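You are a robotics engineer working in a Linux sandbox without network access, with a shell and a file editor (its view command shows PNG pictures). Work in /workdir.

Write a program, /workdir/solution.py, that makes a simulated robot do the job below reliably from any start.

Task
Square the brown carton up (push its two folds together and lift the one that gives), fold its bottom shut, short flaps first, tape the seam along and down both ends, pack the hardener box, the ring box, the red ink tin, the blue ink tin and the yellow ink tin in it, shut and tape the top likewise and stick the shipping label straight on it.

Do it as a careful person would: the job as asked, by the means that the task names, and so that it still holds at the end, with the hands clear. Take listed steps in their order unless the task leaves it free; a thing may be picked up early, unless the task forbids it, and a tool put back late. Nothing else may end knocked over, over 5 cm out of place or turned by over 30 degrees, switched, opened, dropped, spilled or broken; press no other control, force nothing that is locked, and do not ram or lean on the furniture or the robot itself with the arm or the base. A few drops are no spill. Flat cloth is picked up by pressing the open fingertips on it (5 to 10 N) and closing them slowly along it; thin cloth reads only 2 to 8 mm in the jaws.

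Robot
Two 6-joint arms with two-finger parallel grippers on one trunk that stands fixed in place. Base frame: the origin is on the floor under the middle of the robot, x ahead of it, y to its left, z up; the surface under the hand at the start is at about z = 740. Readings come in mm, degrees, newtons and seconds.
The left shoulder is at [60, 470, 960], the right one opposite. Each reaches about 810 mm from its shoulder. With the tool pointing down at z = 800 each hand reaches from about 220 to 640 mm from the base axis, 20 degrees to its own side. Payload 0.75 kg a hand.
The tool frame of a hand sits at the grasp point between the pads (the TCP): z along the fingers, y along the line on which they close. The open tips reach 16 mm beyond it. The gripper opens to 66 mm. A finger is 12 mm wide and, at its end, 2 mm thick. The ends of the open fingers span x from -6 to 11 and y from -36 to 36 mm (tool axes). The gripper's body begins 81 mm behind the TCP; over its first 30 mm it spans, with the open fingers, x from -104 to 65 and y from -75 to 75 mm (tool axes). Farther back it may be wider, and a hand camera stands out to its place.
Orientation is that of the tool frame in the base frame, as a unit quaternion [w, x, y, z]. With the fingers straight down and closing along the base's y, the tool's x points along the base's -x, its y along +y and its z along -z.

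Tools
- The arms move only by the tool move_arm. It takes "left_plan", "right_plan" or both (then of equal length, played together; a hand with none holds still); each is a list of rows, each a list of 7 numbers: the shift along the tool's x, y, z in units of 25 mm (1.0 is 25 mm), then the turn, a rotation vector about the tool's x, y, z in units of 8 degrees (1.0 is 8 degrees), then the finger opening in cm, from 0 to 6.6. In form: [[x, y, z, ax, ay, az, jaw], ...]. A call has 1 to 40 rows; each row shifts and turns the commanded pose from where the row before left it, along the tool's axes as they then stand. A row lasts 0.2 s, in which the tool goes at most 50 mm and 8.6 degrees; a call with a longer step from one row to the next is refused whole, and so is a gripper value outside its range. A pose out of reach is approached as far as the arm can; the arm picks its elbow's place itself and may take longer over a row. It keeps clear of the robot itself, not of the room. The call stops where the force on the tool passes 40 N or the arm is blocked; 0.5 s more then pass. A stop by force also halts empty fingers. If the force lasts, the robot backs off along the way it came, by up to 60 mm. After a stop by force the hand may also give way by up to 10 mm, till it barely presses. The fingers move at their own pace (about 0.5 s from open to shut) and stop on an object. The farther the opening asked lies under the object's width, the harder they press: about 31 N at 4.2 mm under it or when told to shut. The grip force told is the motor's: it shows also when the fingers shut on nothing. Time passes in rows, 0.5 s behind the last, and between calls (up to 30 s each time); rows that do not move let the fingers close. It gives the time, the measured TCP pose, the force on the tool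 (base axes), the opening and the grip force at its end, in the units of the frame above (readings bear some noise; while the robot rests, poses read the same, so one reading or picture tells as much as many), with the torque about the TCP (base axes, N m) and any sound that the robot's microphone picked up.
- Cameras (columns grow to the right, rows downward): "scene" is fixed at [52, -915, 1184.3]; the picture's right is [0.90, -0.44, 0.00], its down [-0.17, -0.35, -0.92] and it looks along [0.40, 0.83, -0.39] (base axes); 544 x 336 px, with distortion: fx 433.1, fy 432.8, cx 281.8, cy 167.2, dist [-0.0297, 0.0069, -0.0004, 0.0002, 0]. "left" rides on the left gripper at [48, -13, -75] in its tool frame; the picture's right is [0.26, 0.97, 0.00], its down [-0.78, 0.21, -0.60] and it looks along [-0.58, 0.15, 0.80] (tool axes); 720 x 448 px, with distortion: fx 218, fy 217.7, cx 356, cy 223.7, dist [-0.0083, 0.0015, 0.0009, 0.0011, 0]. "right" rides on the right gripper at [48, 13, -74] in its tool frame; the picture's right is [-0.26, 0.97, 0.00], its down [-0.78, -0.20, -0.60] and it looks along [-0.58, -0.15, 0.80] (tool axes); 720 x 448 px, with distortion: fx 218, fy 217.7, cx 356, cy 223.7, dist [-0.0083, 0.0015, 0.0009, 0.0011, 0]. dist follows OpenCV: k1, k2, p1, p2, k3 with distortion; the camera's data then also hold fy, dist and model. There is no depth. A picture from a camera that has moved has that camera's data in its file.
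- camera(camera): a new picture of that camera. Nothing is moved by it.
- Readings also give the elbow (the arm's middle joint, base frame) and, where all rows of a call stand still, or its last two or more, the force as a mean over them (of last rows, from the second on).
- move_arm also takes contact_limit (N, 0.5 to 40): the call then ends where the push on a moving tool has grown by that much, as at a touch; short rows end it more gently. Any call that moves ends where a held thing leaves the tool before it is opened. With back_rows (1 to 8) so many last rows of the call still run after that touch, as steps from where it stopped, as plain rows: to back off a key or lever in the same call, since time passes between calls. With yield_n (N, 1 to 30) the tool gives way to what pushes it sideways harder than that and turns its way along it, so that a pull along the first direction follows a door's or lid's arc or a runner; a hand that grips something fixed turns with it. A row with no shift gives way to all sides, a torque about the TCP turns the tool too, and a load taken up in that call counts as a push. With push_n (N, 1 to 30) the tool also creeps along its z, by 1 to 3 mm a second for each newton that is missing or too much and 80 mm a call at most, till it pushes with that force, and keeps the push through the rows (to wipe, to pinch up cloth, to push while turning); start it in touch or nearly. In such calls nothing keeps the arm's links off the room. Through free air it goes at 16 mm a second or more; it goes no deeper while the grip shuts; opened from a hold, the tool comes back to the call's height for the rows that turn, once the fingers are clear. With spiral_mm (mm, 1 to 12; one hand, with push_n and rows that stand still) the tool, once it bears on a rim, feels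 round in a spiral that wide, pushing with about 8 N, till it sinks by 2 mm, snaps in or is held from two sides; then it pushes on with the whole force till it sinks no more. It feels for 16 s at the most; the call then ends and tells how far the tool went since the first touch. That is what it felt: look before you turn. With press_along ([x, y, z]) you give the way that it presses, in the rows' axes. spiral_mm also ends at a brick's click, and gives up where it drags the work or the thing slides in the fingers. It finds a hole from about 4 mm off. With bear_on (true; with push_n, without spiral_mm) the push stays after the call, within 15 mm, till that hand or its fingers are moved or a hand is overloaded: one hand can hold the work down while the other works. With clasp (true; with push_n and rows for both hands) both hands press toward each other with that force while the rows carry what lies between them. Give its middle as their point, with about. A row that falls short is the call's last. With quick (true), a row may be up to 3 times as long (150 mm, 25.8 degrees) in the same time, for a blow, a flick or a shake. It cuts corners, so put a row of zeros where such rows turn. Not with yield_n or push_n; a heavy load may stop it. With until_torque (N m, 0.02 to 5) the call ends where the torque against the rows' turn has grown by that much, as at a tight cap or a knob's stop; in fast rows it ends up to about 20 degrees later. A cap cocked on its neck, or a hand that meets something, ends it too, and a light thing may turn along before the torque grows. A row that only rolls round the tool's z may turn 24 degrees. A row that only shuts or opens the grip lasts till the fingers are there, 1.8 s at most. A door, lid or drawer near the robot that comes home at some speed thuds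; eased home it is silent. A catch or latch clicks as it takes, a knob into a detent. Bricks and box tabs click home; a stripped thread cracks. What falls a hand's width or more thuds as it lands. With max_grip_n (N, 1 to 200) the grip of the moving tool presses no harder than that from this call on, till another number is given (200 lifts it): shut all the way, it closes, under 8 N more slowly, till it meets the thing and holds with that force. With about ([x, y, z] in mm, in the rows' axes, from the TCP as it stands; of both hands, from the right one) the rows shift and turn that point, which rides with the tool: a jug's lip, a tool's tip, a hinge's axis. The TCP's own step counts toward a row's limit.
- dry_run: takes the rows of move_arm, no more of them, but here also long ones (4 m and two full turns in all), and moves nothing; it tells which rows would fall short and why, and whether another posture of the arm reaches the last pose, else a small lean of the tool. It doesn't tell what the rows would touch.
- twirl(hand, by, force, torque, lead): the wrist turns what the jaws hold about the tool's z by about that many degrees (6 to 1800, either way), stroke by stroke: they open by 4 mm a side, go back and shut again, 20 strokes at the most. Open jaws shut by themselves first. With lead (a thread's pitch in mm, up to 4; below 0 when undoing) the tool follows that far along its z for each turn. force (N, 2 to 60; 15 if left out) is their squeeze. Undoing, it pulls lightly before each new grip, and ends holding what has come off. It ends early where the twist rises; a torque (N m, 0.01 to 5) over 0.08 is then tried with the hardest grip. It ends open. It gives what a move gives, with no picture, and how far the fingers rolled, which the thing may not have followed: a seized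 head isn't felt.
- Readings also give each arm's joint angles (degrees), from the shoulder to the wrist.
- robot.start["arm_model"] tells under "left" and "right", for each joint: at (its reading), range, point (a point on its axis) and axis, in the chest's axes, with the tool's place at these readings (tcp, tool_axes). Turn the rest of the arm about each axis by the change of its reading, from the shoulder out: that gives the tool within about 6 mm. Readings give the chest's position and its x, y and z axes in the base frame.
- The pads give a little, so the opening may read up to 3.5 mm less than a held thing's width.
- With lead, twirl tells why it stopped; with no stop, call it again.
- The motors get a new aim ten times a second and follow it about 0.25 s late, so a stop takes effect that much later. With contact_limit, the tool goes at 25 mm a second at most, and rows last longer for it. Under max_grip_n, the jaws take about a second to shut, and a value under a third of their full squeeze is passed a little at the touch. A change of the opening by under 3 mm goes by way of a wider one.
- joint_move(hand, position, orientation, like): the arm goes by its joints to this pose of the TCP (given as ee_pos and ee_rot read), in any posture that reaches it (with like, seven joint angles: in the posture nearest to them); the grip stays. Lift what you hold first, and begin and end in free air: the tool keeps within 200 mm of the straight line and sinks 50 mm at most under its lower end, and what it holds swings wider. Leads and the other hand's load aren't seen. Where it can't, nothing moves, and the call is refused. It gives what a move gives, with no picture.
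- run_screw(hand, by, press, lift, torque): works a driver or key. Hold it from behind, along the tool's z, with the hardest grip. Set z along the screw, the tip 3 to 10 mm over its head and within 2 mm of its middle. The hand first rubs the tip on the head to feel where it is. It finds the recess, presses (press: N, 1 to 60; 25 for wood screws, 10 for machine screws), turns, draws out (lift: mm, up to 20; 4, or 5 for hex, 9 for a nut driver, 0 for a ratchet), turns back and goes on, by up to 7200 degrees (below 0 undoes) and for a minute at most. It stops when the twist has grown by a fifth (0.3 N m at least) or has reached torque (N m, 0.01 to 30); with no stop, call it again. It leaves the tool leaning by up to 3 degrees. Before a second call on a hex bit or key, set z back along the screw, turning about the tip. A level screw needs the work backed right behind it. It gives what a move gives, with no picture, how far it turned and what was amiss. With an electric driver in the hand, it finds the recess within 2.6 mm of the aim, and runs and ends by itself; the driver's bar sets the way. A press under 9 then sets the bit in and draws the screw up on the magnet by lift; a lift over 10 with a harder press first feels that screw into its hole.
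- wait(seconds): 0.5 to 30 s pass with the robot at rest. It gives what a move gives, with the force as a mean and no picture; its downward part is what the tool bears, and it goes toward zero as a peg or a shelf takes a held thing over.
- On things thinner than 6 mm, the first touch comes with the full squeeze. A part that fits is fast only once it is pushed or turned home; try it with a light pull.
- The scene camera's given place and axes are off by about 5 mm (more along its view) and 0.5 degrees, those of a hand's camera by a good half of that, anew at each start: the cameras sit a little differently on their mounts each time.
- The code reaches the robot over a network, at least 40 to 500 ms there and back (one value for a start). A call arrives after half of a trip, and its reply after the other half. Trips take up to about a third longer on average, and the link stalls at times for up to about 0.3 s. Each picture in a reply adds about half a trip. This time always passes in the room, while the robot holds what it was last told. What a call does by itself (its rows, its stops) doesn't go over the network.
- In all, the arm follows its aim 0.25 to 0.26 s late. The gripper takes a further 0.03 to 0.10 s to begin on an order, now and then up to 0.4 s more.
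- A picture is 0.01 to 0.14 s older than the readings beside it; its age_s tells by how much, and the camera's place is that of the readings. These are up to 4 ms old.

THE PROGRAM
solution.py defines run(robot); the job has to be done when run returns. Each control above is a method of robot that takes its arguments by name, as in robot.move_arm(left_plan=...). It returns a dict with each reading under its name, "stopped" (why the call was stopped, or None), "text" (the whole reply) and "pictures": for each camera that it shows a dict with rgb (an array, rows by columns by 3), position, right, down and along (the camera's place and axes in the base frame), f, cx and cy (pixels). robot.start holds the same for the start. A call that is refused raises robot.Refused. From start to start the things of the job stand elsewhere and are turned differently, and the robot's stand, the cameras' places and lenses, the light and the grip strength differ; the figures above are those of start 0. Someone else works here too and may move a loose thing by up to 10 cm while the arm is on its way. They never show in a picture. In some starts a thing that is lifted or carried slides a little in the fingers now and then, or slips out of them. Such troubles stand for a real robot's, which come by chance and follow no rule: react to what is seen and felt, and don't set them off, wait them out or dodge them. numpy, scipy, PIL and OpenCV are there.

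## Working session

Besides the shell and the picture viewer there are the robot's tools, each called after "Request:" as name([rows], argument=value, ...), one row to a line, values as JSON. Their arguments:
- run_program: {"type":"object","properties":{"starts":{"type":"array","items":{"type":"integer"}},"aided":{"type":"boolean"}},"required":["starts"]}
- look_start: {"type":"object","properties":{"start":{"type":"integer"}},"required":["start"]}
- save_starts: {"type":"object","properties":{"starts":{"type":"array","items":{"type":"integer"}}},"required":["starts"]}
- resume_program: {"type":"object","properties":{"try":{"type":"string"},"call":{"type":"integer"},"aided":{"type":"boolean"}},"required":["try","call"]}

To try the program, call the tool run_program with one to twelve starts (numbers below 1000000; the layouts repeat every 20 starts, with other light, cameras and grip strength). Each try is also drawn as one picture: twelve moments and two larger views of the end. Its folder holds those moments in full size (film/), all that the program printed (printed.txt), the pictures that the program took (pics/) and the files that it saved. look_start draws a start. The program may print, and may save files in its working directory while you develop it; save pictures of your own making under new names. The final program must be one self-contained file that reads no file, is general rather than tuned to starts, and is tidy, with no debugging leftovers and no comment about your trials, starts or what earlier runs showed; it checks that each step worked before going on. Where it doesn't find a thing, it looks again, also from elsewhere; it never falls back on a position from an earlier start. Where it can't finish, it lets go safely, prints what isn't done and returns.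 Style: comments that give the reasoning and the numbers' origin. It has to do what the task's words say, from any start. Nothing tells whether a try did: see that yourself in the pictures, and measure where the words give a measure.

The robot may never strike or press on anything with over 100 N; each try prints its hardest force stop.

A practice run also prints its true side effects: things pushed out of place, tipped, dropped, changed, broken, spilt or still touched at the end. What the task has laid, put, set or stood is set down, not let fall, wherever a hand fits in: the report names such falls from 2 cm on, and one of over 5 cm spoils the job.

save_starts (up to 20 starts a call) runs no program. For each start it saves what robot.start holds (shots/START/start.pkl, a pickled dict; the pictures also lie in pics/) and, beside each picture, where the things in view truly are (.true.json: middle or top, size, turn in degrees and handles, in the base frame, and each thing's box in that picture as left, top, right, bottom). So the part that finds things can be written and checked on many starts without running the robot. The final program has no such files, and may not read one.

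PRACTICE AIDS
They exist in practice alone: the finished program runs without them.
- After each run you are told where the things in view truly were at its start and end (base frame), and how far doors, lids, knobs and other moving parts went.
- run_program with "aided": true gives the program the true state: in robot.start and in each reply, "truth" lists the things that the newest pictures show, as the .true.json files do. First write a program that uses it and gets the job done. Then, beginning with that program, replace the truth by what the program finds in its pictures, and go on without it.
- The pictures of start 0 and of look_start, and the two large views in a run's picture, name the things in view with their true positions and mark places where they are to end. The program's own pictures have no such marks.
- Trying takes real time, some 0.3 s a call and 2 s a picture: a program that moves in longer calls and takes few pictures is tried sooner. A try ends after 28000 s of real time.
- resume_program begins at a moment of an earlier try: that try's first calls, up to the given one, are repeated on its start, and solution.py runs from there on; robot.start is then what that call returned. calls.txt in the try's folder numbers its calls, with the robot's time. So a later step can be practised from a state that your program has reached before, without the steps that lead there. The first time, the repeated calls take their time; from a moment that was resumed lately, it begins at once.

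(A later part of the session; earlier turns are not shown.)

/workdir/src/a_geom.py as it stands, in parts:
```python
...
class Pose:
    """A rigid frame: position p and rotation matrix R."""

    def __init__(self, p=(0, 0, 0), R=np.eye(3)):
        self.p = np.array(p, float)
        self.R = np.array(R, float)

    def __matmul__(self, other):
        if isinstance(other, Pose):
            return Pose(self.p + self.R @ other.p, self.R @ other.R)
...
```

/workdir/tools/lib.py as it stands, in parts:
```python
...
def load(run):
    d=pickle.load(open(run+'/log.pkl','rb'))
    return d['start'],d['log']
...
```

Request:
run_program(starts=[140,141,142,143,144,145,146,147,148,149,150,151])

```text
start 140: the program ran to its end; ended at 1274 s after 668 calls; force stops 0; side effects: none; picture: runs/102_start140/film.png
truly, at the start (base frame, mm): brown carton middle [351.0, -196.0, 742.0], turned -81.0 degrees; hardener box middle [546.0, 180.0, 756.0], turned 146.0 degrees; brown carton inside top [307.0, -203.0, 823.0], turned -81.0 degrees; ring box middle [474.0, -13.0, 752.0], turned -91.0 degrees; ink tin middle [317.0, -1.0, 760.0], turned 49.0 degrees; ink tin middle [433.0, 123.0, 760.0], turned 107.0 degrees; ink tin middle [365.0, 266.0, 760.0], turned -114.0 degrees; shipping label middle [560.0, 13.0, 815.0], turned -89.0 degrees; brown carton left wall middle [347.0, -166.0, 748.0], turned to 2.0 degrees (shut 90.0, open 0.0); brown carton left bottom flap middle [260.0, -180.0, 748.0], turned to 0.0 degrees (shut 90.0, open 0.0); brown carton front bottom flap middle [261.0, -210.0, 742.0], turned to 0.0 degrees (shut 90.0, open 0.0); brown carton left top flap middle [433.0, -153.0, 748.0], turned to 0.0 degrees (shut 90.0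, open 0.0); brown carton front top flap middle [442.0, -182.0, 742.0], turned to 0.0 degrees (shut 90.0, open 0.0); brown carton back wall middle [376.0, -354.0, 751.0], turned to 178.0 degrees (shut 90.0, open 0.0); brown carton back bottom flap middle [286.0, -368.0, 751.0], turned to 0.0 degrees (shut 90.0, open 0.0); brown carton back top flap middle [466.0, -340.0, 751.0], turned to 0.0 degrees (shut 90.0, open 0.0)
truly, at the end (base frame, mm): brown carton middle [331.0, -180.0, 792.0], turned 150.0 degrees; shipping label middle [391.0, -73.0, 845.0], turned -120.0 degrees; brown carton front top flap middle [352.0, -145.0, 843.0], turned to 90.3 degrees (shut 90.0, open 0.0); brown carton left top flap middle [435.0, -146.0, 839.0], turned to 90.5 degrees (shut 90.0, open 0.0); brown carton right top flap middle [312.0, -75.0, 836.0], turned to 94.1 degrees (shut 90.0, open 0.0); brown carton back top flap middle [395.0, -75.0, 843.0], turned to 90.3 degrees (shut 90.0, open 0.0); brown carton left wall middle [470.0, -166.0, 792.0], turned to 90.8 degrees (shut 90.0, open 0.0); brown carton right wall middle [277.0, -54.0, 792.0], turned to 90.8 degrees (shut 90.0, open 0.0); brown carton back wall middle [416.0, -40.0, 792.0], turned to 89.2 degrees (shut 90.0, open 0.0); brown carton front bottom flap middle [352.0, -145.0, 742.0], turned to 90.0 degrees (shut 90.0, open 0.0); label feeder middle [586.0, 14.0, 777.0], turned -89.0 degrees
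truly, parts that move: brown carton left wall turns from 90 (shut) to 0 (open) degrees: 2 at the start, 2 to 135 on the way, 90.8 at the end; brown carton left bottom flap turns from 90 (shut) to 0 (open) degrees: 0 at the start, 0 to 165 on the way, 89.8 at the end; brown carton front bottom flap turns from 90 (shut) to 0 (open) degrees: 0 at the start, -1.5 to 90.7 on the way, 90 at the end; brown carton left top flap turns from 90 (shut) to 0 (open) degrees: 0 at the start, 0 to 146.2 on the way, 90.5 at the end; brown carton front top flap turns from 90 (shut) to 0 (open) degrees: 0 at the start, -55.7 to 90.5 on the way, 90.3 at the end; brown carton back wall turns from 90 (shut) to 0 (open) degrees: 178 at the start, 45 to 178 on the way, 89.2 at the end; brown carton back bottom flap turns from 90 (shut) to 0 (open) degrees: 0 at the start, -1.5 to 90.7 on the way, 90 at the end; brown carton back top flap turns from 90 (shut) to 0 (open) degrees: 0 at the start, -53.8 to 90.4 on the way, 90.3 at the end
The carton is packed, taped at bottom and top, and labelled.

start 141: the program ran to its end; ended at 1230 s after 650 calls; force stops 0; side effects: none; picture: runs/102_start141/film.png
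truly, at the start (base frame, mm): brown carton middle [470.0, -99.0, 742.0], turned -68.0 degrees; hardener box middle [440.0, 151.0, 756.0], turned 86.0 degrees; brown carton inside top [429.0, -115.0, 823.0], turned -68.0 degrees; ring box middle [560.0, 288.0, 752.0], turned -149.0 degrees; ink tin middle [316.0, 87.0, 760.0], turned 7.0 degrees; ink tin middle [337.0, 169.0, 760.0], turned -21.0 degrees; ink tin middle [353.0, 308.0, 760.0], turned 129.0 degrees; shipping label middle [599.0, 119.0, 815.0], turned -73.0 degrees; brown carton left bottom flap middle [378.0, -103.0, 748.0], turned to 0.0 degrees (shut 90.0, open 0.0); brown carton front bottom flap middle [385.0, -132.0, 742.0], turned to 0.0 degrees (shut 90.0, open 0.0); brown carton left wall middle [459.0, -71.0, 748.0], turned to 2.0 degrees (shut 90.0, open 0.0); brown carton left top flap middle [540.0, -38.0, 748.0], turned to 0.0 degrees (shut 90.0, open 0.0); brown carton back bottom flap middle [444.0, -281.0, 751.0], turned to 0.0 degrees (shut 90.0, open 0.0); brown carton front top flap middle [555.0, -65.0, 742.0], turned to 0.0 degrees (shut 90.0, open 0.0); brown carton back wall middle [529.0, -247.0, 751.0], turned to 178.0 degrees (shut 90.0, open 0.0); brown carton right bottom flap middle [459.0, -308.0, 745.0], turned to -0.0 degrees (shut 90.0, open 0.0)
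truly, at the end (base frame, mm): brown carton middle [329.0, -159.0, 792.0], turned 151.0 degrees; shipping label middle [385.0, -50.0, 845.0], turned -118.0 degrees; brown carton front top flap middle [349.0, -124.0, 843.0], turned to 90.3 degrees (shut 90.0, open 0.0); brown carton left top flap middle [430.0, -122.0, 837.0], turned to 92.4 degrees (shut 90.0, open 0.0); brown carton right top flap middle [305.0, -52.0, 835.0], turned to 95.3 degrees (shut 90.0, open 0.0); brown carton back top flap middle [386.0, -50.0, 843.0], turned to 90.5 degrees (shut 90.0, open 0.0); brown carton left wall middle [466.0, -140.0, 792.0], turned to 89.0 degrees (shut 90.0, open 0.0); brown carton right wall middle [269.0, -33.0, 792.0], turned to 89.0 degrees (shut 90.0, open 0.0); brown carton back wall middle [405.0, -15.0, 792.0], turned to 90.9 degrees (shut 90.0, open 0.0)
truly, parts that move: brown carton left bottom flap turns from 90 (shut) to 0 (open) degrees: 0 at the start, 0 to 166.9 on the way, 89.8 at the end; brown carton front bottom flap turns from 90 (shut) to 0 (open) degrees: 0 at the start, -1.5 to 90.7 on the way, 90 at the end; brown carton left wall turns from 90 (shut) to 0 (open) degrees: 2 at the start, 2 to 135 on the way, 89 at the end; brown carton left top flap turns from 90 (shut) to 0 (open) degrees: 0 at the start, 0 to 156.9 on the way, 92.4 at the end; brown carton back bottom flap turns from 90 (shut) to 0 (open) degrees: 0 at the start, -1.5 to 90.7 on the way, 90 at the end; brown carton front top flap turns from 90 (shut) to 0 (open) degrees: 0 at the start, -54.6 to 90.5 on the way, 90.3 at the end; brown carton back wall turns from 90 (shut) to 0 (open) degrees: 178 at the start, 45 to 178 on the way, 90.9 at the end; brown carton right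 bottom flap turns from 90 (shut) to 0 (open) degrees: -0 at the start, -0 to 161.8 on the way, 89.8 at the end
The carton is packed, taped at bottom and top, and labelled.

start 142: the program ran to its end; ended at 1124 s after 694 calls; force stops 0; side effects: none; picture: runs/102_start142/film.png
truly, at the start (base frame, mm): brown carton middle [348.0, -116.0, 742.0], turned -93.0 degrees; hardener box middle [376.0, 311.0, 756.0], turned 22.0 degrees; brown carton inside top [304.0, -114.0, 823.0], turned -93.0 degrees; ring box middle [407.0, 53.0, 752.0], turned -162.0 degrees; ink tin middle [279.0, 57.0, 760.0], turned -16.0 degrees; ink tin middle [354.0, 161.0, 760.0], turned 30.0 degrees; ink tin middle [432.0, 135.0, 760.0], turned 3.0 degrees; shipping label middle [522.0, 93.0, 815.0], turned -105.0 degrees; brown carton left wall middle [350.0, -86.0, 748.0], turned to 2.0 degrees (shut 90.0, open 0.0); brown carton front top flap middle [440.0, -120.0, 742.0], turned to 0.0 degrees (shut 90.0, open 0.0); brown carton left top flap middle [437.0, -90.0, 748.0], turned to 0.0 degrees (shut 90.0, open 0.0); brown carton back wall middle [341.0, -276.0, 751.0], turned to 178.0 degrees (shut 90.0, open 0.0); brown carton back top flap middle [432.0, -280.0, 751.0], turned to 0.0 degrees (shut 90.0, open 0.0); brown carton left bottom flap middle [262.0, -82.0, 748.0], turned to 0.0 degrees (shut 90.0, open 0.0); brown carton front bottom flap middle [257.0, -112.0, 742.0], turned to 0.0 degrees (shut 90.0, open 0.0); brown carton right wall middle [340.0, -306.0, 745.0], turned to 2.0 degrees (shut 90.0, open 0.0)
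truly, at the end (base frame, mm): brown carton middle [326.0, -163.0, 792.0], turned 151.0 degrees; shipping label middle [380.0, -52.0, 845.0], turned -118.0 degrees; red tape gun middle [445.0, -449.0, 769.0], turned 14.0 degrees; brown carton right top flap middle [302.0, -57.0, 835.0], turned to 95.2 degrees (shut 90.0, open 0.0); brown carton back top flap middle [384.0, -55.0, 843.0], turned to 90.5 degrees (shut 90.0, open 0.0); brown carton left wall middle [463.0, -144.0, 792.0], turned to 89.8 degrees (shut 90.0, open 0.0); brown carton right wall middle [267.0, -37.0, 792.0], turned to 89.8 degrees (shut 90.0, open 0.0); brown carton front top flap middle [345.0, -127.0, 843.0], turned to 90.4 degrees (shut 90.0, open 0.0); brown carton back wall middle [404.0, -19.0, 792.0], turned to 90.2 degrees (shut 90.0, open 0.0); brown carton front bottom flap middle [345.0, -127.0, 742.0], turned to 90.0 degrees (shut 90.0, open 0.0); label feeder middle [547.0, 87.0, 777.0], turned -105.0 degrees; carton leaflet middle [756.0, -274.0, 873.0], turned -82.0 degrees
truly, parts that move: brown carton left wall turns from 90 (shut) to 0 (open) degrees: 2 at the start, 2 to 135 on the way, 89.8 at the end; brown carton front top flap turns from 90 (shut) to 0 (open) degrees: 0 at the start, -54.4 to 90.6 on the way, 90.4 at the end; brown carton left top flap turns from 90 (shut) to 0 (open) degrees: 0 at the start, 0 to 157.8 on the way, 94 at the end; brown carton back wall turns from 90 (shut) to 0 (open) degrees: 178 at the start, 45 to 178 on the way, 90.2 at the end; brown carton back top flap turns from 90 (shut) to 0 (open) degrees: 0 at the start, -56.2 to 90.6 on the way, 90.5 at the end; brown carton left bottom flap turns from 90 (shut) to 0 (open) degrees: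 0 at the start, 0 to 163.9 on the way, 89.8 at the end; brown carton front bottom flap turns from 90 (shut) to 0 (open) degrees: 0 at the start, 0 to 90.7 on the way, 90 at the end; brown carton right wall turns from 90 (shut) to 0 (open) degrees: 2 at the start, 2 to 135 on the way, 89.8 at the end
The carton is packed, taped at bottom and top, and labelled.

start 143: the program ran to its end; ended at 1230 s after 640 calls; force stops 0; side effects: none; picture: runs/102_start143/film.png
truly, at the start (base frame, mm): brown carton middle [388.0, -225.0, 742.0], turned -77.0 degrees; hardener box middle [424.0, 220.0, 756.0], turned 122.0 degrees; brown carton inside top [344.0, -235.0, 823.0], turned -77.0 degrees; ring box middle [447.0, -31.0, 752.0], turned -15.0 degrees; ink tin middle [331.0, -44.0, 760.0], turned -61.0 degrees; ink tin middle [311.0, 73.0, 760.0], turned -17.0 degrees; ink tin middle [397.0, 89.0, 760.0], turned -13.0 degrees; shipping label middle [556.0, 157.0, 815.0], turned -74.0 degrees; brown carton left bottom flap middle [295.0, -216.0, 748.0], turned to 0.0 degrees (shut 90.0, open 0.0); brown carton left wall middle [381.0, -196.0, 748.0], turned to 2.0 degrees (shut 90.0, open 0.0); brown carton front bottom flap middle [299.0, -246.0, 742.0], turned to 0.0 degrees (shut 90.0, open 0.0); brown carton left top flap middle [466.0, -176.0, 748.0], turned to 0.0 degrees (shut 90.0, open 0.0); brown carton front top flap middle [476.0, -204.0, 742.0], turned to 0.0 degrees (shut 90.0, open 0.0); brown carton back bottom flap middle [336.0, -402.0, 751.0], turned to 0.0 degrees (shut 90.0, open 0.0); brown carton back wall middle [424.0, -381.0, 751.0], turned to 178.0 degrees (shut 90.0, open 0.0); brown carton back top flap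 middle [513.0, -360.0, 751.0], turned to 0.0 degrees (shut 90.0, open 0.0)
truly, at the end (base frame, mm): brown carton middle [331.0, -161.0, 792.0], turned 150.0 degrees; shipping label middle [387.0, -53.0, 845.0], turned -120.0 degrees; brown carton front top flap middle [351.0, -126.0, 843.0], turned to 90.4 degrees (shut 90.0, open 0.0); brown carton left top flap middle [433.0, -125.0, 837.0], turned to 93.5 degrees (shut 90.0, open 0.0); brown carton back top flap middle [391.0, -54.0, 843.0], turned to 90.5 degrees (shut 90.0, open 0.0); brown carton right top flap middle [309.0, -55.0, 835.0], turned to 95.9 degrees (shut 90.0, open 0.0); brown carton left wall middle [468.0, -145.0, 792.0], turned to 89.6 degrees (shut 90.0, open 0.0); brown carton right wall middle [274.0, -35.0, 792.0], turned to 89.6 degrees (shut 90.0, open 0.0); brown carton back wall middle [411.0, -19.0, 792.0], turned to 90.4 degrees (shut 90.0, open 0.0); label feeder middle [581.0, 164.0, 777.0], turned -74.0 degrees; carton leaflet middle [703.0, -211.0, 873.0], turned -96.0 degrees
truly, parts that move: brown carton left bottom flap turns from 90 (shut) to 0 (open) degrees: 0 at the start, 0 to 166.1 on the way, 89.8 at the end; brown carton left wall turns from 90 (shut) to 0 (open) degrees: 2 at the start, 2 to 135 on the way, 89.6 at the end; brown carton front bottom flap turns from 90 (shut) to 0 (open) degrees: 0 at the start, -0.3 to 90.7 on the way, 90 at the end; brown carton left top flap turns from 90 (shut) to 0 (open) degrees: 0 at the start, 0 to 156.2 on the way, 93.5 at the end; brown carton front top flap turns from 90 (shut) to 0 (open) degrees: 0 at the start, -54.7 to 90.6 on the way, 90.4 at the end; brown carton back bottom flap turns from 90 (shut) to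 0 (open) degrees: 0 at the start, 0 to 90.8 on the way, 90 at the end; brown carton back wall turns from 90 (shut) to 0 (open) degrees: 178 at the start, 45 to 178 on the way, 90.4 at the end; brown carton back top flap turns from 90 (shut) to 0 (open) degrees: 0 at the start, -58.2 to 90.7 on the way, 90.5 at the end
The carton is packed, taped at bottom and top, and labelled.

start 144: the program ran to its end; ended at 1099 s after 615 calls; force stops 0; side effects: none; picture: runs/102_start144/film.png
truly, at the start (base frame, mm): brown carton middle [380.0, -120.0, 742.0], turned -90.0 degrees; hardener box middle [410.0, 270.0, 756.0], turned -79.0 degrees; brown carton inside top [335.0, -120.0, 823.0], turned -90.0 degrees; ring box middle [417.0, 52.0, 752.0], turned -160.0 degrees; ink tin middle [311.0, 64.0, 760.0], turned -128.0 degrees; ink tin middle [278.0, 140.0, 760.0], turned -2.0 degrees; ink tin middle [495.0, 233.0, 760.0], turned 157.0 degrees; shipping label middle [520.0, 110.0, 815.0], turned -90.0 degrees; brown carton left bottom flap middle [293.0, -90.0, 748.0], turned to 0.0 degrees (shut 90.0, open 0.0); brown carton left wall middle [380.0, -90.0, 748.0], turned to 2.0 degrees (shut 90.0, open 0.0); brown carton front bottom flap middle [289.0, -120.0, 742.0], turned to 0.0 degrees (shut 90.0, open 0.0); brown carton left top flap middle [467.0, -90.0, 748.0], turned to 0.0 degrees (shut 90.0, open 0.0); brown carton front top flap middle [471.0, -120.0, 742.0], turned to 0.0 degrees (shut 90.0, open 0.0); brown carton back bottom flap middle [289.0, -280.0, 751.0], turned to 0.0 degrees (shut 90.0, open 0.0); brown carton back wall middle [380.0, -280.0, 751.0], turned to 178.0 degrees (shut 90.0, open 0.0); brown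 carton right bottom flap middle [293.0, -310.0, 745.0], turned to -0.0 degrees (shut 90.0, open 0.0)
truly, at the end (base frame, mm): brown carton middle [327.0, -159.0, 792.0], turned 151.0 degrees; shipping label middle [383.0, -49.0, 845.0], turned -120.0 degrees; brown carton front top flap middle [347.0, -123.0, 843.0], turned to 90.3 degrees (shut 90.0, open 0.0); brown carton left top flap middle [427.0, -122.0, 836.0], turned to 93.8 degrees (shut 90.0, open 0.0); brown carton right top flap middle [304.0, -50.0, 838.0], turned to 91.9 degrees (shut 90.0, open 0.0); brown carton back top flap middle [384.0, -49.0, 843.0], turned to 90.3 degrees (shut 90.0, open 0.0); brown carton left wall middle [463.0, -141.0, 792.0], turned to 88.5 degrees (shut 90.0, open 0.0); brown carton right wall middle [268.0, -31.0, 792.0], turned to 88.5 degrees (shut 90.0, open 0.0); brown carton back wall middle [404.0, -14.0, 792.0], turned to 91.5 degrees (shut 90.0, open 0.0); brown carton front bottom flap middle [347.0, -123.0, 742.0], turned to 90.0 degrees (shut 90.0, open 0.0); label feeder middle [546.0, 110.0, 777.0], turned -90.0 degrees
truly, parts that move: brown carton left bottom flap turns from 90 (shut) to 0 (open) degrees: 0 at the start, 0 to 163.4 on the way, 89.8 at the end; brown carton left wall turns from 90 (shut) to 0 (open) degrees: 2 at the start, 2 to 135 on the way, 88.5 at the end; brown carton front bottom flap turns from 90 (shut) to 0 (open) degrees: 0 at the start, -1.5 to 90.6 on the way, 90 at the end; brown carton left top flap turns from 90 (shut) to 0 (open) degrees: 0 at the start, 0 to 160.2 on the way, 93.8 at the end; brown carton front top flap turns from 90 (shut) to 0 (open) degrees: 0 at the start, -53.9 to 90.4 on the way, 90.3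 at the end; brown carton back bottom flap turns from 90 (shut) to 0 (open) degrees: 0 at the start, -1.5 to 90.7 on the way, 90 at the end; brown carton back wall turns from 90 (shut) to 0 (open) degrees: 178 at the start, 45 to 178 on the way, 91.5 at the end; brown carton right bottom flap turns from 90 (shut) to 0 (open) degrees: -0 at the start, -0 to 163.1 on the way, 89.8 at the end
The carton is packed, taped at bottom and top, and labelled.

start 145: the program ran to its end; ended at 1100 s after 634 calls; force stops 0; side effects: none; picture: runs/102_start145/film.png
truly, at the start (base frame, mm): brown carton middle [418.0, -175.0, 742.0], turned -86.0 degrees; hardener box middle [475.0, 177.0, 756.0], turned 3.0 degrees; brown carton inside top [374.0, -178.0, 823.0], turned -86.0 degrees; ring box middle [422.0, 48.0, 752.0], turned 141.0 degrees; ink tin middle [396.0, 284.0, 760.0], turned 80.0 degrees; ink tin middle [320.0, 50.0, 760.0], turned -17.0 degrees; ink tin middle [317.0, 174.0, 760.0], turned 1.0 degrees; shipping label middle [601.0, 44.0, 815.0], turned -56.0 degrees; brown carton left bottom flap middle [329.0, -151.0, 748.0], turned to 0.0 degrees (shut 90.0, open 0.0); brown carton left wall middle [416.0, -145.0, 748.0], turned to 2.0 degrees (shut 90.0, open 0.0); brown carton front bottom flap middle [327.0, -181.0, 742.0], turned to 0.0 degrees (shut 90.0, open 0.0); brown carton left top flap middle [503.0, -139.0, 748.0], turned to 0.0 degrees (shut 90.0, open 0.0); brown carton front top flap middle [509.0, -169.0, 742.0], turned to 0.0 degrees (shut 90.0, open 0.0); brown carton back bottom flap middle [338.0, -341.0, 751.0], turned to 0.0 degrees (shut 90.0, open 0.0); brown carton back wall middle [429.0, -334.0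, 751.0], turned to 178.0 degrees (shut 90.0, open 0.0); brown carton right bottom flap middle [344.0, -371.0, 745.0], turned to -0.0 degrees (shut 90.0, open 0.0)
truly, at the end (base frame, mm): brown carton middle [327.0, -174.0, 792.0], turned 151.0 degrees; shipping label middle [383.0, -66.0, 845.0], turned -119.0 degrees; brown carton front top flap middle [346.0, -138.0, 843.0], turned to 90.4 degrees (shut 90.0, open 0.0); brown carton left top flap middle [430.0, -137.0, 839.0], turned to 90.9 degrees (shut 90.0, open 0.0); brown carton right top flap middle [304.0, -69.0, 835.0], turned to 96.2 degrees (shut 90.0, open 0.0); brown carton back top flap middle [388.0, -68.0, 843.0], turned to 90.3 degrees (shut 90.0, open 0.0); brown carton right wall middle [269.0, -49.0, 792.0], turned to 91.0 degrees (shut 90.0, open 0.0); brown carton left wall middle [465.0, -157.0, 792.0], turned to 91.0 degrees (shut 90.0, open 0.0); brown carton back wall middle [408.0, -32.0, 792.0], turned to 89.0 degrees (shut 90.0, open 0.0)
truly, parts that move: brown carton left bottom flap turns from 90 (shut) to 0 (open) degrees: 0 at the start, 0 to 165 on the way, 89.8 at the end; brown carton left wall turns from 90 (shut) to 0 (open) degrees: 2 at the start, 2 to 114.8 on the way, 91 at the end; brown carton front bottom flap turns from 90 (shut) to 0 (open) degrees: 0 at the start, -1.5 to 90.6 on the way, 90 at the end; brown carton left top flap turns from 90 (shut) to 0 (open) degrees: 0 at the start, 0 to 146.2 on the way, 90.9 at the end; brown carton front top flap turns from 90 (shut) to 0 (open) degrees: 0 at the start, -52.4 to 90.6 on the way, 90.4 at the end; brown carton back bottom flap turns from 90 (shut) to 0 (open) degrees: 0 at the start, -1.5 to 90.6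 on the way, 90 at the end; brown carton back wall turns from 90 (shut) to 0 (open) degrees: 178 at the start, 45 to 178 on the way, 89 at the end; brown carton right bottom flap turns from 90 (shut) to 0 (open) degrees: -0 at the start, -0 to 164 on the way, 89.8 at the end
The carton is packed, taped at bottom and top, and labelled.

start 146: the program ran to its end; ended at 1081 s after 627 calls; force stops 0; side effects: none; picture: runs/102_start146/film.png
truly, at the start (base frame, mm): brown carton middle [382.0, -168.0, 742.0], turned -93.0 degrees; hardener box middle [512.0, 222.0, 756.0], turned -172.0 degrees; brown carton inside top [337.0, -166.0, 823.0], turned -93.0 degrees; ring box middle [400.0, 57.0, 752.0], turned 172.0 degrees; ink tin middle [279.0, 18.0, 760.0], turned 4.0 degrees; ink tin middle [373.0, 180.0, 760.0], turned 121.0 degrees; ink tin middle [268.0, 118.0, 760.0], turned -4.0 degrees; shipping label middle [555.0, 69.0, 815.0], turned -83.0 degrees; brown carton left bottom flap middle [296.0, -134.0, 748.0], turned to 0.0 degrees (shut 90.0, open 0.0); brown carton left wall middle [383.0, -138.0, 748.0], turned to 2.0 degrees (shut 90.0, open 0.0); brown carton front bottom flap middle [291.0, -164.0, 742.0], turned to 0.0 degrees (shut 90.0, open 0.0); brown carton left top flap middle [471.0, -142.0, 748.0], turned to 0.0 degrees (shut 90.0, open 0.0); brown carton front top flap middle [473.0, -172.0, 742.0], turned to 0.0 degrees (shut 90.0, open 0.0); brown carton back bottom flap middle [283.0, -323.0, 751.0], turned to 0.0 degrees (shut 90.0, open 0.0); brown carton back wall middle [374.0, -328.0, 751.0], turned to 178.0 degrees (shut 90.0, open 0.0); label feeder middle [581.0, 73.0, 777.0], turned -83.0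 degrees
truly, at the end (base frame, mm): brown carton middle [335.0, -172.0, 792.0], turned 151.0 degrees; shipping label middle [393.0, -60.0, 845.0], turned -118.0 degrees; brown carton front top flap middle [355.0, -136.0, 843.0], turned to 90.4 degrees (shut 90.0, open 0.0); brown carton left top flap middle [437.0, -134.0, 836.0], turned to 93.8 degrees (shut 90.0, open 0.0); brown carton right top flap middle [312.0, -66.0, 835.0], turned to 95.3 degrees (shut 90.0, open 0.0); brown carton back top flap middle [394.0, -64.0, 843.0], turned to 90.5 degrees (shut 90.0, open 0.0); brown carton left wall middle [473.0, -154.0, 792.0], turned to 89.9 degrees (shut 90.0, open 0.0); brown carton right wall middle [276.0, -47.0, 792.0], turned to 89.9 degrees (shut 90.0, open 0.0); brown carton back wall middle [414.0, -28.0, 792.0], turned to 90.1 degrees (shut 90.0, open 0.0); label feeder middle [581.0, 72.0, 777.0], turned -83.0 degrees
truly, parts that move: brown carton left bottom flap turns from 90 (shut) to 0 (open) degrees: 0 at the start, 0 to 165 on the way, 89.8 at the end; brown carton left wall turns from 90 (shut) to 0 (open) degrees: 2 at the start, 2 to 135 on the way, 89.9 at the end; brown carton front bottom flap turns from 90 (shut) to 0 (open) degrees: 0 at the start, -1.5 to 90.8 on the way, 90 at the end; brown carton left top flap turns from 90 (shut) to 0 (open) degrees: 0 at the start, 0 to 157.5 on the way, 93.8 at the end; brown carton front top flap turns from 90 (shut) to 0 (open) degrees: 0 at the start, -51.8 to 90.6 on the way, 90.4 at the end; brown carton back bottom flap turns from 90 (shut) to 0 (open) degrees: 0 at the start, -1.5 to 90.8 on the way, 90 at the end; brown carton back wall turns from 90 (shut) to 0 (open) degrees: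 178 at the start, 45 to 178 on the way, 90.1 at the end; brown carton back top flap turns from 90 (shut) to 0 (open) degrees: 0 at the start, -56.3 to 90.6 on the way, 90.5 at the end
The carton is packed, taped at bottom and top, and labelled.

start 147: the program ran to its end; ended at 1317 s after 637 calls; force stops 0; side effects: none; picture: runs/102_start147/film.png
truly, at the start (base frame, mm): brown carton middle [289.0, -205.0, 742.0], turned -62.0 degrees; hardener box middle [343.0, 114.0, 756.0], turned -18.0 degrees; brown carton inside top [249.0, -225.0, 823.0], turned -62.0 degrees; ring box middle [349.0, 8.0, 752.0], turned 50.0 degrees; ink tin middle [244.0, 2.0, 760.0], turned -32.0 degrees; ink tin middle [232.0, 141.0, 760.0], turned -4.0 degrees; ink tin middle [460.0, 165.0, 760.0], turned 34.0 degrees; shipping label middle [513.0, 24.0, 815.0], turned -104.0 degrees; brown carton back wall middle [363.0, -346.0, 751.0], turned to 178.0 degrees (shut 90.0, open 0.0); brown carton back top flap middle [444.0, -304.0, 751.0], turned to 0.0 degrees (shut 90.0, open 0.0); brown carton back bottom flap middle [282.0, -389.0, 751.0], turned to 0.0 degrees (shut 90.0, open 0.0); brown carton front top flap middle [370.0, -162.0, 742.0], turned to 0.0 degrees (shut 90.0, open 0.0); brown carton left wall middle [275.0, -178.0, 748.0], turned to 2.0 degrees (shut 90.0, open 0.0); brown carton left top flap middle [352.0, -137.0, 748.0], turned to 0.0 degrees (shut 90.0, open 0.0); brown carton front bottom flap middle [208.0, -247.0, 742.0], turned to 0.0 degrees (shut 90.0, open 0.0); label feeder middle [538.0, 18.0, 777.0], turned -104.0 degrees
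truly, at the end (base frame, mm): brown carton middle [325.0, -161.0, 792.0], turned 152.0 degrees; shipping label middle [380.0, -48.0, 845.0], turned -117.0 degrees; brown carton front top flap middle [344.0, -125.0, 843.0], turned to 90.4 degrees (shut 90.0, open 0.0); brown carton left top flap middle [426.0, -121.0, 837.0], turned to 92.9 degrees (shut 90.0, open 0.0); brown carton back top flap middle [382.0, -51.0, 843.0], turned to 90.5 degrees (shut 90.0, open 0.0); brown carton right top flap middle [300.0, -54.0, 836.0], turned to 95.1 degrees (shut 90.0, open 0.0); brown carton left wall middle [462.0, -140.0, 792.0], turned to 89.5 degrees (shut 90.0, open 0.0); brown carton right wall middle [264.0, -36.0, 792.0], turned to 89.5 degrees (shut 90.0, open 0.0); brown carton back wall middle [401.0, -15.0, 792.0], turned to 90.5 degrees (shut 90.0, open 0.0); label feeder middle [538.0, 18.0, 777.0], turned -104.0 degrees
truly, parts that move: brown carton back wall turns from 90 (shut) to 0 (open) degrees: 178 at the start, 45 to 178 on the way, 90.5 at the end; brown carton back top flap turns from 90 (shut) to 0 (open) degrees: 0 at the start, -52 to 90.6 on the way, 90.5 at the end; brown carton back bottom flap turns from 90 (shut) to 0 (open) degrees: 0 at the start, 0 to 90.8 on the way, 90 at the end; brown carton front top flap turns from 90 (shut) to 0 (open) degrees: 0 at the start, -53.2 to 90.6 on the way, 90.4 at the end; brown carton left wall turns from 90 (shut) to 0 (open) degrees: 2 at the start, 2 to 135 on the way, 89.5 at the end; brown carton left top flap turns from 90 (shut) to 0 (open) degrees: 0 at the start, 0 to 161.3 on the way, 92.9 at the end; brown carton front bottom flap turns from 90 (shut) to 0 (open) degrees: 0 at the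 start, -1.2 to 90.8 on the way, 90 at the end; brown carton left bottom flap turns from 90 (shut) to 0 (open) degrees: 0 at the start, 0 to 166.4 on the way, 89.8 at the end
The carton is packed, taped at bottom and top, and labelled.

start 148: the program ran to its end; ended at 1171 s after 643 calls; force stops 0; side effects: none; picture: runs/102_start148/film.png
truly, at the start (base frame, mm): brown carton middle [446.0, -192.0, 742.0], turned -73.0 degrees; hardener box middle [358.0, 187.0, 756.0], turned 148.0 degrees; brown carton inside top [404.0, -206.0, 823.0], turned -73.0 degrees; ring box middle [403.0, -2.0, 752.0], turned 42.0 degrees; ink tin middle [298.0, 9.0, 760.0], turned -1.0 degrees; ink tin middle [330.0, 94.0, 760.0], turned -4.0 degrees; ink tin middle [418.0, 90.0, 760.0], turned -13.0 degrees; shipping label middle [601.0, 41.0, 815.0], turned -124.0 degrees; brown carton back bottom flap middle [407.0, -372.0, 751.0], turned to 0.0 degrees (shut 90.0, open 0.0); brown carton back wall middle [494.0, -345.0, 751.0], turned to 178.0 degrees (shut 90.0, open 0.0); brown carton front bottom flap middle [359.0, -220.0, 742.0], turned to 0.0 degrees (shut 90.0, open 0.0); brown carton right bottom flap middle [420.0, -400.0, 745.0], turned to -0.0 degrees (shut 90.0, open 0.0); brown carton left bottom flap middle [354.0, -190.0, 748.0], turned to 0.0 degrees (shut 90.0, open 0.0); brown carton right wall middle [503.0, -374.0, 745.0], turned to 2.0 degrees (shut 90.0, open 0.0); brown carton left wall middle [437.0, -164.0, 748.0], turned to 2.0 degrees (shut 90.0, open 0.0); brown carton back top flap middle [581.0, -317.0, 751.0], turned to 0.0 degrees (shut 90.0, open 0.0)
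truly, at the end (base frame, mm): brown carton middle [334.0, -160.0, 792.0], turned 152.0 degrees; shipping label middle [392.0, -52.0, 845.0], turned -118.0 degrees; brown carton front top flap middle [353.0, -125.0, 843.0], turned to 90.5 degrees (shut 90.0, open 0.0); brown carton left top flap middle [437.0, -122.0, 837.0], turned to 93.0 degrees (shut 90.0, open 0.0); brown carton back top flap middle [394.0, -53.0, 843.0], turned to 90.4 degrees (shut 90.0, open 0.0); brown carton right top flap middle [311.0, -55.0, 833.0], turned to 98.4 degrees (shut 90.0, open 0.0); brown carton left wall middle [472.0, -142.0, 792.0], turned to 90.6 degrees (shut 90.0, open 0.0); brown carton right wall middle [276.0, -36.0, 792.0], turned to 90.6 degrees (shut 90.0, open 0.0); brown carton back wall middle [414.0, -17.0, 792.0], turned to 89.4 degrees (shut 90.0, open 0.0)
truly, parts that move: brown carton back bottom flap turns from 90 (shut) to 0 (open) degrees: 0 at the start, -1.3 to 90.7 on the way, 90 at the end; brown carton back wall turns from 90 (shut) to 0 (open) degrees: 178 at the start, 45 to 178 on the way, 89.4 at the end; brown carton front bottom flap turns from 90 (shut) to 0 (open) degrees: 0 at the start, -1.5 to 90.6 on the way, 90 at the end; brown carton right bottom flap turns from 90 (shut) to 0 (open) degrees: -0 at the start, -0 to 163.6 on the way, 89.8 at the end; brown carton left bottom flap turns from 90 (shut) to 0 (open) degrees: 0 at the start, 0 to 166.4 on the way, 89.8 at the end; brown carton right wall turns from 90 (shut) to 0 (open) degrees: 2 at the start, 2 to 135 on the way, 90.6 at the end; brown carton left wall turns from 90 (shut) to 0 (open) degrees: 2 at the start, 2 to 135 on the way, 90.6 at the end; brown carton back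 top flap turns from 90 (shut) to 0 (open) degrees: 0 at the start, -54.1 to 90.6 on the way, 90.4 at the end
The carton is packed, taped at bottom and top, and labelled.

start 149: the program ran to its end; ended at 1189 s after 618 calls; force stops 0; side effects: none; picture: runs/102_start149/film.png
truly, at the start (base frame, mm): hardener box middle [356.0, 301.0, 756.0], turned -37.0 degrees; brown carton inside top [260.0, -130.0, 823.0], turned -63.0 degrees; ring box middle [347.0, 77.0, 752.0], turned 174.0 degrees; ink tin middle [247.0, 113.0, 760.0], turned 109.0 degrees; ink tin middle [393.0, 165.0, 760.0], turned 10.0 degrees; ink tin middle [236.0, 284.0, 760.0], turned -17.0 degrees; shipping label middle [474.0, 207.0, 815.0], turned -89.0 degrees; label feeder middle [500.0, 208.0, 777.0], turned -89.0 degrees; brown carton left wall middle [286.0, -83.0, 748.0], turned to 2.0 degrees (shut 90.0, open 0.0); brown carton left top flap middle [364.0, -44.0, 748.0], turned to 0.0 degrees (shut 90.0, open 0.0); brown carton front top flap middle [381.0, -69.0, 742.0], turned to 0.0 degrees (shut 90.0, open 0.0); brown carton left bottom flap middle [208.0, -123.0, 748.0], turned to 0.0 degrees (shut 90.0, open 0.0); brown carton front bottom flap middle [218.0, -152.0, 742.0], turned to 0.0 degrees (shut 90.0, open 0.0); brown carton back wall middle [372.0, -253.0, 751.0], turned to 178.0 degrees (shut 90.0, open 0.0); brown carton back top flap middle [453.0, -211.0, 751.0], turned to -0.0 degrees (shut 90.0, open 0.0); brown carton back bottom flap middle [290.0, -294.0, 751.0], turned to 0.0 degrees (shut 90.0, open 0.0)
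truly, at the end (base frame, mm): brown carton middle [305.0, -159.0, 792.0], turned 145.0 degrees; shipping label middle [375.0, -57.0, 845.0], turned -125.0 degrees; brown carton front top flap middle [328.0, -126.0, 843.0], turned to 90.4 degrees (shut 90.0, open 0.0); brown carton left top flap middle [410.0, -134.0, 838.0], turned to 91.4 degrees (shut 90.0, open 0.0); brown carton right top flap middle [294.0, -52.0, 835.0], turned to 95.9 degrees (shut 90.0, open 0.0); brown carton back top flap middle [376.0, -59.0, 843.0], turned to 90.4 degrees (shut 90.0, open 0.0); brown carton left wall middle [444.0, -157.0, 792.0], turned to 90.2 degrees (shut 90.0, open 0.0); brown carton right wall middle [261.0, -28.0, 792.0], turned to 90.2 degrees (shut 90.0, open 0.0); brown carton back wall middle [400.0, -26.0, 792.0], turned to 89.8 degrees (shut 90.0, open 0.0); label feeder middle [500.0, 208.0, 777.0], turned -89.0 degrees; carton leaflet middle [646.0, -95.0, 873.0], turned -94.0 degrees
truly, parts that move: brown carton left wall turns from 90 (shut) to 0 (open) degrees: 2 at the start, 2 to 135 on the way, 90.2 at the end; brown carton left top flap turns from 90 (shut) to 0 (open) degrees: 0 at the start, 0 to 146.2 on the way, 91.4 at the end; brown carton front top flap turns from 90 (shut) to 0 (open) degrees: 0 at the start, -54.1 to 90.6 on the way, 90.4 at the end; brown carton left bottom flap turns from 90 (shut) to 0 (open) degrees: 0 at the start, 0 to 163.8 on the way, 89.8 at the end; brown carton front bottom flap turns from 90 (shut) to 0 (open) degrees: 0 at the start, -1.5 to 90.6 on the way, 90 at the end; brown carton back wall turns from 90 (shut) to 0 (open) degrees: 178 at the start, 45 to 178 on the way, 89.8 at the end; brown carton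 back top flap turns from 90 (shut) to 0 (open) degrees: -0 at the start, -52.4 to 90.6 on the way, 90.4 at the end; brown carton back bottom flap turns from 90 (shut) to 0 (open) degrees: 0 at the start, -1.5 to 90.7 on the way, 90 at the end
Trouble: the tape gun slipped out of the hand.
The carton is packed, taped at bottom and top, and labelled.

start 150: the program ran to its end; ended at 1119 s after 627 calls; force stops 0; side effects: none; picture: runs/102_start150/film.png
truly, at the start (base frame, mm): brown carton middle [330.0, -170.0, 742.0], turned -90.0 degrees; hardener box middle [348.0, 116.0, 756.0], turned -146.0 degrees; brown carton inside top [285.0, -170.0, 823.0], turned -90.0 degrees; ring box middle [369.0, 6.0, 752.0], turned 91.0 degrees; ink tin middle [268.0, -17.0, 760.0], turned 133.0 degrees; ink tin middle [274.0, 257.0, 760.0], turned -174.0 degrees; ink tin middle [398.0, 222.0, 760.0], turned 64.0 degrees; shipping label middle [470.0, 60.0, 815.0], turned -90.0 degrees; brown carton back top flap middle [421.0, -330.0, 751.0], turned to 0.0 degrees (shut 90.0, open 0.0); brown carton back wall middle [330.0, -330.0, 751.0], turned to 178.0 degrees (shut 90.0, open 0.0); brown carton front top flap middle [421.0, -170.0, 742.0], turned to 0.0 degrees (shut 90.0, open 0.0); brown carton left top flap middle [417.0, -140.0, 748.0], turned to 0.0 degrees (shut 90.0, open 0.0); brown carton left wall middle [330.0, -140.0, 748.0], turned to 2.0 degrees (shut 90.0, open 0.0); brown carton right top flap middle [417.0, -360.0, 745.0], turned to -0.0 degrees (shut 90.0, open 0.0); brown carton right wall middle [330.0, -360.0, 745.0], turned to 2.0 degrees (shut 90.0, open 0.0); brown carton back bottom flap middle [239.0, -330.0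, 751.0], turned to 0.0 degrees (shut 90.0, open 0.0)
truly, at the end (base frame, mm): brown carton middle [331.0, -174.0, 792.0], turned 152.0 degrees; shipping label middle [387.0, -64.0, 845.0], turned -118.0 degrees; brown carton front top flap middle [350.0, -138.0, 843.0], turned to 90.2 degrees (shut 90.0, open 0.0); brown carton left top flap middle [432.0, -136.0, 839.0], turned to 90.0 degrees (shut 90.0, open 0.0); brown carton right top flap middle [307.0, -68.0, 837.0], turned to 92.7 degrees (shut 90.0, open 0.0); brown carton back top flap middle [389.0, -66.0, 843.0], turned to 90.3 degrees (shut 90.0, open 0.0); brown carton right wall middle [271.0, -49.0, 792.0], turned to 89.7 degrees (shut 90.0, open 0.0); brown carton left wall middle [468.0, -155.0, 792.0], turned to 89.7 degrees (shut 90.0, open 0.0); brown carton back wall middle [408.0, -30.0, 792.0], turned to 90.3 degrees (shut 90.0, open 0.0); label feeder middle [496.0, 60.0, 777.0], turned -90.0 degrees; brown carton front bottom flap middle [350.0, -138.0, 742.0], turned to 90.0 degrees (shut 90.0, open 0.0)
truly, parts that move: brown carton back top flap turns from 90 (shut) to 0 (open) degrees: 0 at the start, -53.3 to 90.5 on the way, 90.3 at the end; brown carton back wall turns from 90 (shut) to 0 (open) degrees: 178 at the start, 45 to 178 on the way, 90.3 at the end; brown carton front top flap turns from 90 (shut) to 0 (open) degrees: 0 at the start, -56.2 to 90.4 on the way, 90.2 at the end; brown carton left top flap turns from 90 (shut) to 0 (open) degrees: 0 at the start, 0 to 146.2 on the way, 90 at the end; brown carton left wall turns from 90 (shut) to 0 (open) degrees: 2 at the start, 2 to 135 on the way, 89.7 at the end; brown carton right top flap turns from 90 (shut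) to 0 (open) degrees: -0 at the start, -0 to 161.2 on the way, 92.7 at the end; brown carton right wall turns from 90 (shut) to 0 (open) degrees: 2 at the start, 2 to 135 on the way, 89.7 at the end; brown carton back bottom flap turns from 90 (shut) to 0 (open) degrees: 0 at the start, 0 to 90.7 on the way, 90.1 at the end
The carton is packed, taped at bottom and top, and labelled.

start 151: the program ran to its end; ended at 1157 s after 627 calls; force stops 0; side effects: none; picture: runs/102_start151/film.png
truly, at the start (base frame, mm): brown carton middle [390.0, -197.0, 742.0], turned -100.0 degrees; hardener box middle [402.0, 226.0, 756.0], turned -50.0 degrees; brown carton inside top [347.0, -190.0, 823.0], turned -100.0 degrees; ring box middle [452.0, -10.0, 752.0], turned 116.0 degrees; ink tin middle [309.0, 8.0, 760.0], turned 4.0 degrees; ink tin middle [329.0, 106.0, 760.0], turned 0.0 degrees; ink tin middle [557.0, 173.0, 760.0], turned 135.0 degrees; shipping label middle [591.0, 19.0, 815.0], turned -95.0 degrees; brown carton left wall middle [396.0, -167.0, 748.0], turned to 2.0 degrees (shut 90.0, open 0.0); brown carton left top flap middle [482.0, -182.0, 748.0], turned to 0.0 degrees (shut 90.0, open 0.0); brown carton front top flap middle [480.0, -213.0, 742.0], turned to 0.0 degrees (shut 90.0, open 0.0); brown carton left bottom flap middle [309.0, -153.0, 748.0], turned to 0.0 degrees (shut 90.0, open 0.0); brown carton front bottom flap middle [300.0, -182.0, 742.0], turned to 0.0 degrees (shut 90.0, open 0.0); brown carton back wall middle [363.0, -355.0, 751.0], turned to 178.0 degrees (shut 90.0, open 0.0); brown carton back top flap middle [453.0, -370.0, 751.0], turned to 0.0 degrees (shut 90.0, open 0.0); brown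 carton back bottom flap middle [273.0, -339.0, 751.0], turned to 0.0 degrees (shut 90.0, open 0.0)
truly, at the end (base frame, mm): brown carton middle [333.0, -162.0, 792.0], turned 153.0 degrees; shipping label middle [391.0, -53.0, 845.0], turned -117.0 degrees; brown carton front top flap middle [352.0, -126.0, 843.0], turned to 90.3 degrees (shut 90.0, open 0.0); brown carton left top flap middle [436.0, -122.0, 839.0], turned to 90.0 degrees (shut 90.0, open 0.0); brown carton right top flap middle [309.0, -58.0, 836.0], turned to 94.0 degrees (shut 90.0, open 0.0); brown carton back top flap middle [393.0, -55.0, 843.0], turned to 90.3 degrees (shut 90.0, open 0.0); brown carton right wall middle [273.0, -39.0, 792.0], turned to 91.1 degrees (shut 90.0, open 0.0); brown carton left wall middle [472.0, -142.0, 792.0], turned to 91.1 degrees (shut 90.0, open 0.0); brown carton back wall middle [411.0, -18.0, 792.0], turned to 88.9 degrees (shut 90.0, open 0.0); brown carton front bottom flap middle [352.0, -126.0, 742.0], turned to 90.0 degrees (shut 90.0, open 0.0)
truly, parts that move: brown carton left wall turns from 90 (shut) to 0 (open) degrees: 2 at the start, 2 to 135 on the way, 91.1 at the end; brown carton left top flap turns from 90 (shut) to 0 (open) degrees: 0 at the start, 0 to 146.2 on the way, 90 at the end; brown carton front top flap turns from 90 (shut) to 0 (open) degrees: 0 at the start, -55.4 to 90.5 on the way, 90.3 at the end; brown carton left bottom flap turns from 90 (shut) to 0 (open) degrees: 0 at the start, 0 to 166.7 on the way, 89.7 at the end; brown carton front bottom flap turns from 90 (shut) to 0 (open) degrees: 0 at the start, -1.5 to 90.5 on the way, 90 at the end; brown carton back wall turns from 90 (shut) to 0 (open) degrees: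 178 at the start, 45 to 178 on the way, 88.9 at the end; brown carton back top flap turns from 90 (shut) to 0 (open) degrees: 0 at the start, -53.8 to 90.4 on the way, 90.3 at the end; brown carton back bottom flap turns from 90 (shut) to 0 (open) degrees: 0 at the start, -1.5 to 90.6 on the way, 90 at the end
The carton is packed, taped at bottom and top, and labelled.
```

View /workdir/runs/102_start149/film.png

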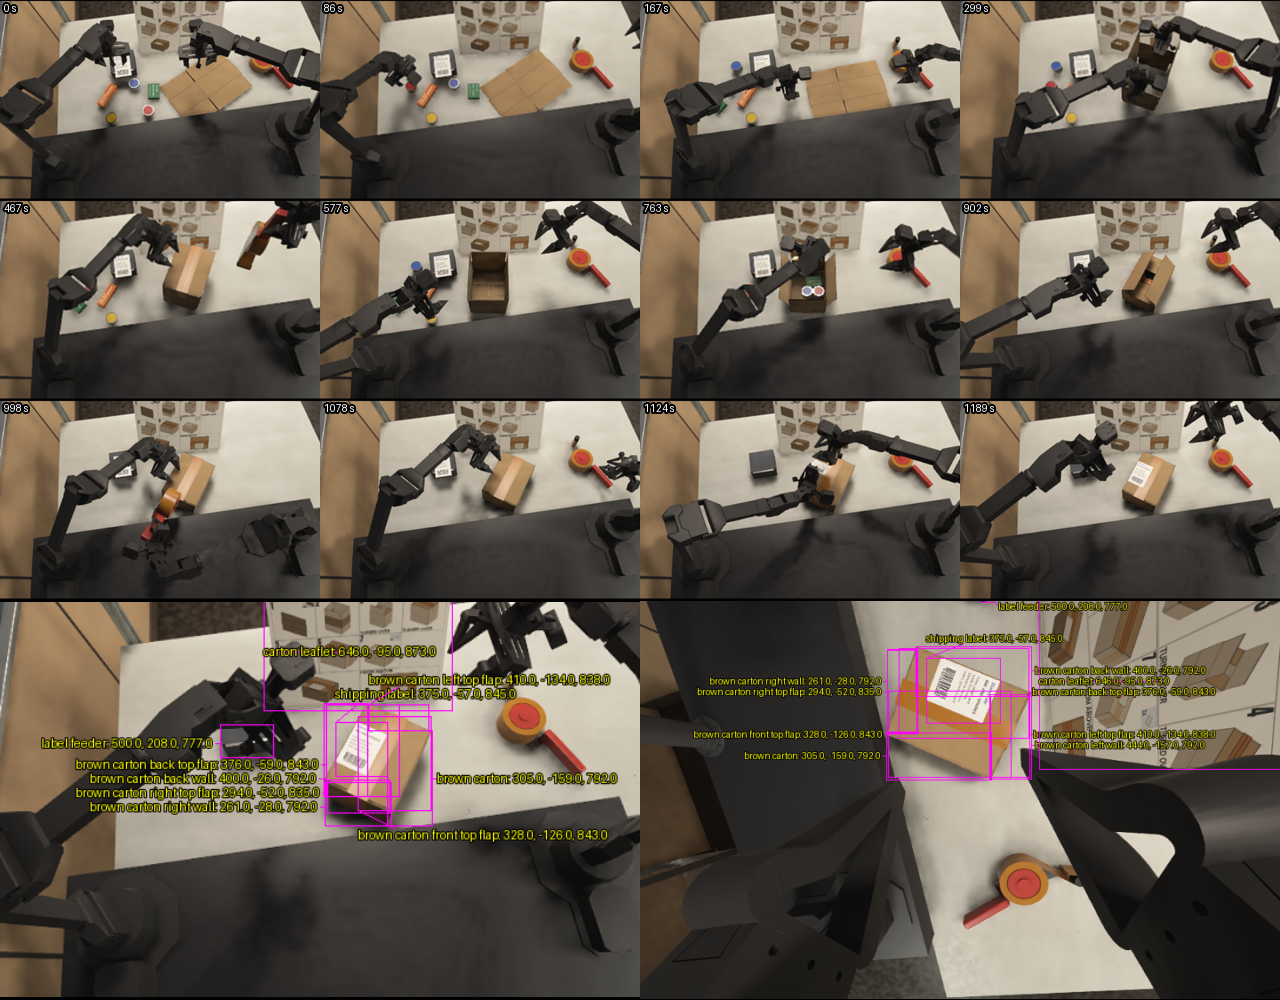

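```bash
cd /workdir; ls runs/102_start149 runs/102_start149/film; ls runs/102_start149/pics | wc -l; ls runs/102_start149/pics | tail -12; tail -5 runs/102_start149/calls.txt; cat runs/102_start149/printed.txt; cat tools/mont.py
```

```text
runs/102_start149:
calls.txt
film
film.png
pics
printed.txt
solution.py

runs/102_start149/film:
00_0s.png
01_86s.png
02_167s.png
03_299s.png
04_467s.png
05_577s.png
06_763s.png
07_902s.png
08_998s.png
09_1078s.png
10_1124s.png
11_1189s.png
362
629_scene.json
629_scene.png
632_right.json
632_right.png
633_scene.json
633_scene.png
654_left.json
654_left.png
655_right.json
655_right.png
656_scene.json
656_scene.png
614 1186.3 s move_arm
615 1187.5 s move_arm
616 1187.8 s camera
617 1188.3 s camera
618 1188.7 s camera
Trouble: the tape gun slipped out of the hand.
The carton is packed, taped at bottom and top, and labelled.
#!/usr/bin/env python3
"""mont.py out cols scale files...  (file may be name:x0,y0,x1,y1 for a crop; suffix @r rotates 180)"""
import sys,os
from PIL import Image,ImageDraw
out,cols,sc=sys.argv[1],int(sys.argv[2]),float(sys.argv[3])
ims=[]
for f in sys.argv[4:]:
    rot=f.endswith('@r'); f=f[:-2] if rot else f
    crop=None
    if ':' in f: f,c=f.split(':'); crop=tuple(map(int,c.split(',')))
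    im=Image.open(f).convert('RGB')
    if crop: im=im.crop(crop)
    if rot: im=im.rotate(180)
    im=im.resize((int(im.width*sc),int(im.height*sc)),Image.LANCZOS)
    ImageDraw.Draw(im).text((3,3),os.path.basename(f)[:-4],fill=(255,255,0))
    ims.append(im)
w=max(i.width for i in ims);h=max(i.height for i in ims)
M=Image.new('RGB',(w*cols,h*((len(ims)+cols-1)//cols)))
for k,i in enumerate(ims): M.paste(i,(k%cols*w,k//cols*h))
M.save(out)
```

```bash
cd /workdir && cat > tools/verify.py <<'E'
#!/usr/bin/env python3
"""verify.py RUN: sheets of contents, tails and end views of clean runs"""
import sys,glob,json,os,numpy as np
from PIL import Image,ImageDraw
def sheet(rows,out):
    w,h=rows[0][0].size; M=Image.new('RGB',(w*max(map(len,rows)),h*len(rows)))
    for r,row in enumerate(rows):
        for c,i in enumerate(row): M.paste(i,(c*w,r*h))
    M.save(out)
def tile(f,crop,size,txt):
    im=Image.open(f).convert('RGB'); im=(im.crop(crop) if crop else im).resize(size,Image.LANCZOS); ImageDraw.Draw(im).text((2,2),txt,fill=(255,255,0)); return im
ins,tails,ends=[],[],[]
for d in sorted(glob.glob(f'/workdir/runs/{sys.argv[1]}_*')):
    s=d.split('start')[1]; P={int(os.path.basename(f).split('_')[0]):f for f in glob.glob(d+'/pics/*.png')}
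    pairs=[n for n in sorted(P) if P[n].endswith('left.png') and P.get(n+1,'').endswith('right.png') and not P.get(n+2,'').endswith('scene.png') and n>60]
    inside=None; T=[]
    for n in pairs:
        a,b=(json.load(open(P[k][:-3]+'json')) for k in (n,n+1))
        if np.linalg.norm(np.subtract(a['position'],b['position'])[:2])>450 and a['position'][2]<1075 and abs(a['position'][2]-b['position'][2])<120 and P.get(max(k for k in P if k<n)).endswith('scene.png') and np.linalg.norm(np.array(a['position'][:2])-(350,-20))>150: T.append(n)
        else: inside=n
    ins.append(tile(P[inside],(250,20,470,240),(300,300),s))
    for n in T: tails+= [tile(P[k],(270,190,450,350),(160,142),f'{s} {n}') for k in (n,n+1)]
    print(s,T,inside)
    ends.append(tile(sorted(glob.glob(d+'/film/*.png'))[-1],None,(426,266),s))
ch=lambda L,n:[L[i:i+n] for i in range(0,len(L),n)]
sheet(ch(ins,4),'/workdir/tmp/v_in.png'); sheet(ch(tails,8),'/workdir/tmp/v_tails.png'); sheet(ch(ends,3),'/workdir/tmp/v_end.png')
E
python3 tools/verify.py 102
```

```text
140 [346, 660] 531
141 [317, 642] 514
142 [344, 654] 522
143 [322, 631] 502
144 [297, 602] 476
145 [308, 621] 494
146 [318, 617] 486
147 [331, 631] 502
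148 [335, 634] 507
149 [297, 610] 467
150 [289, 618] 491
151 [321, 618] 493
```

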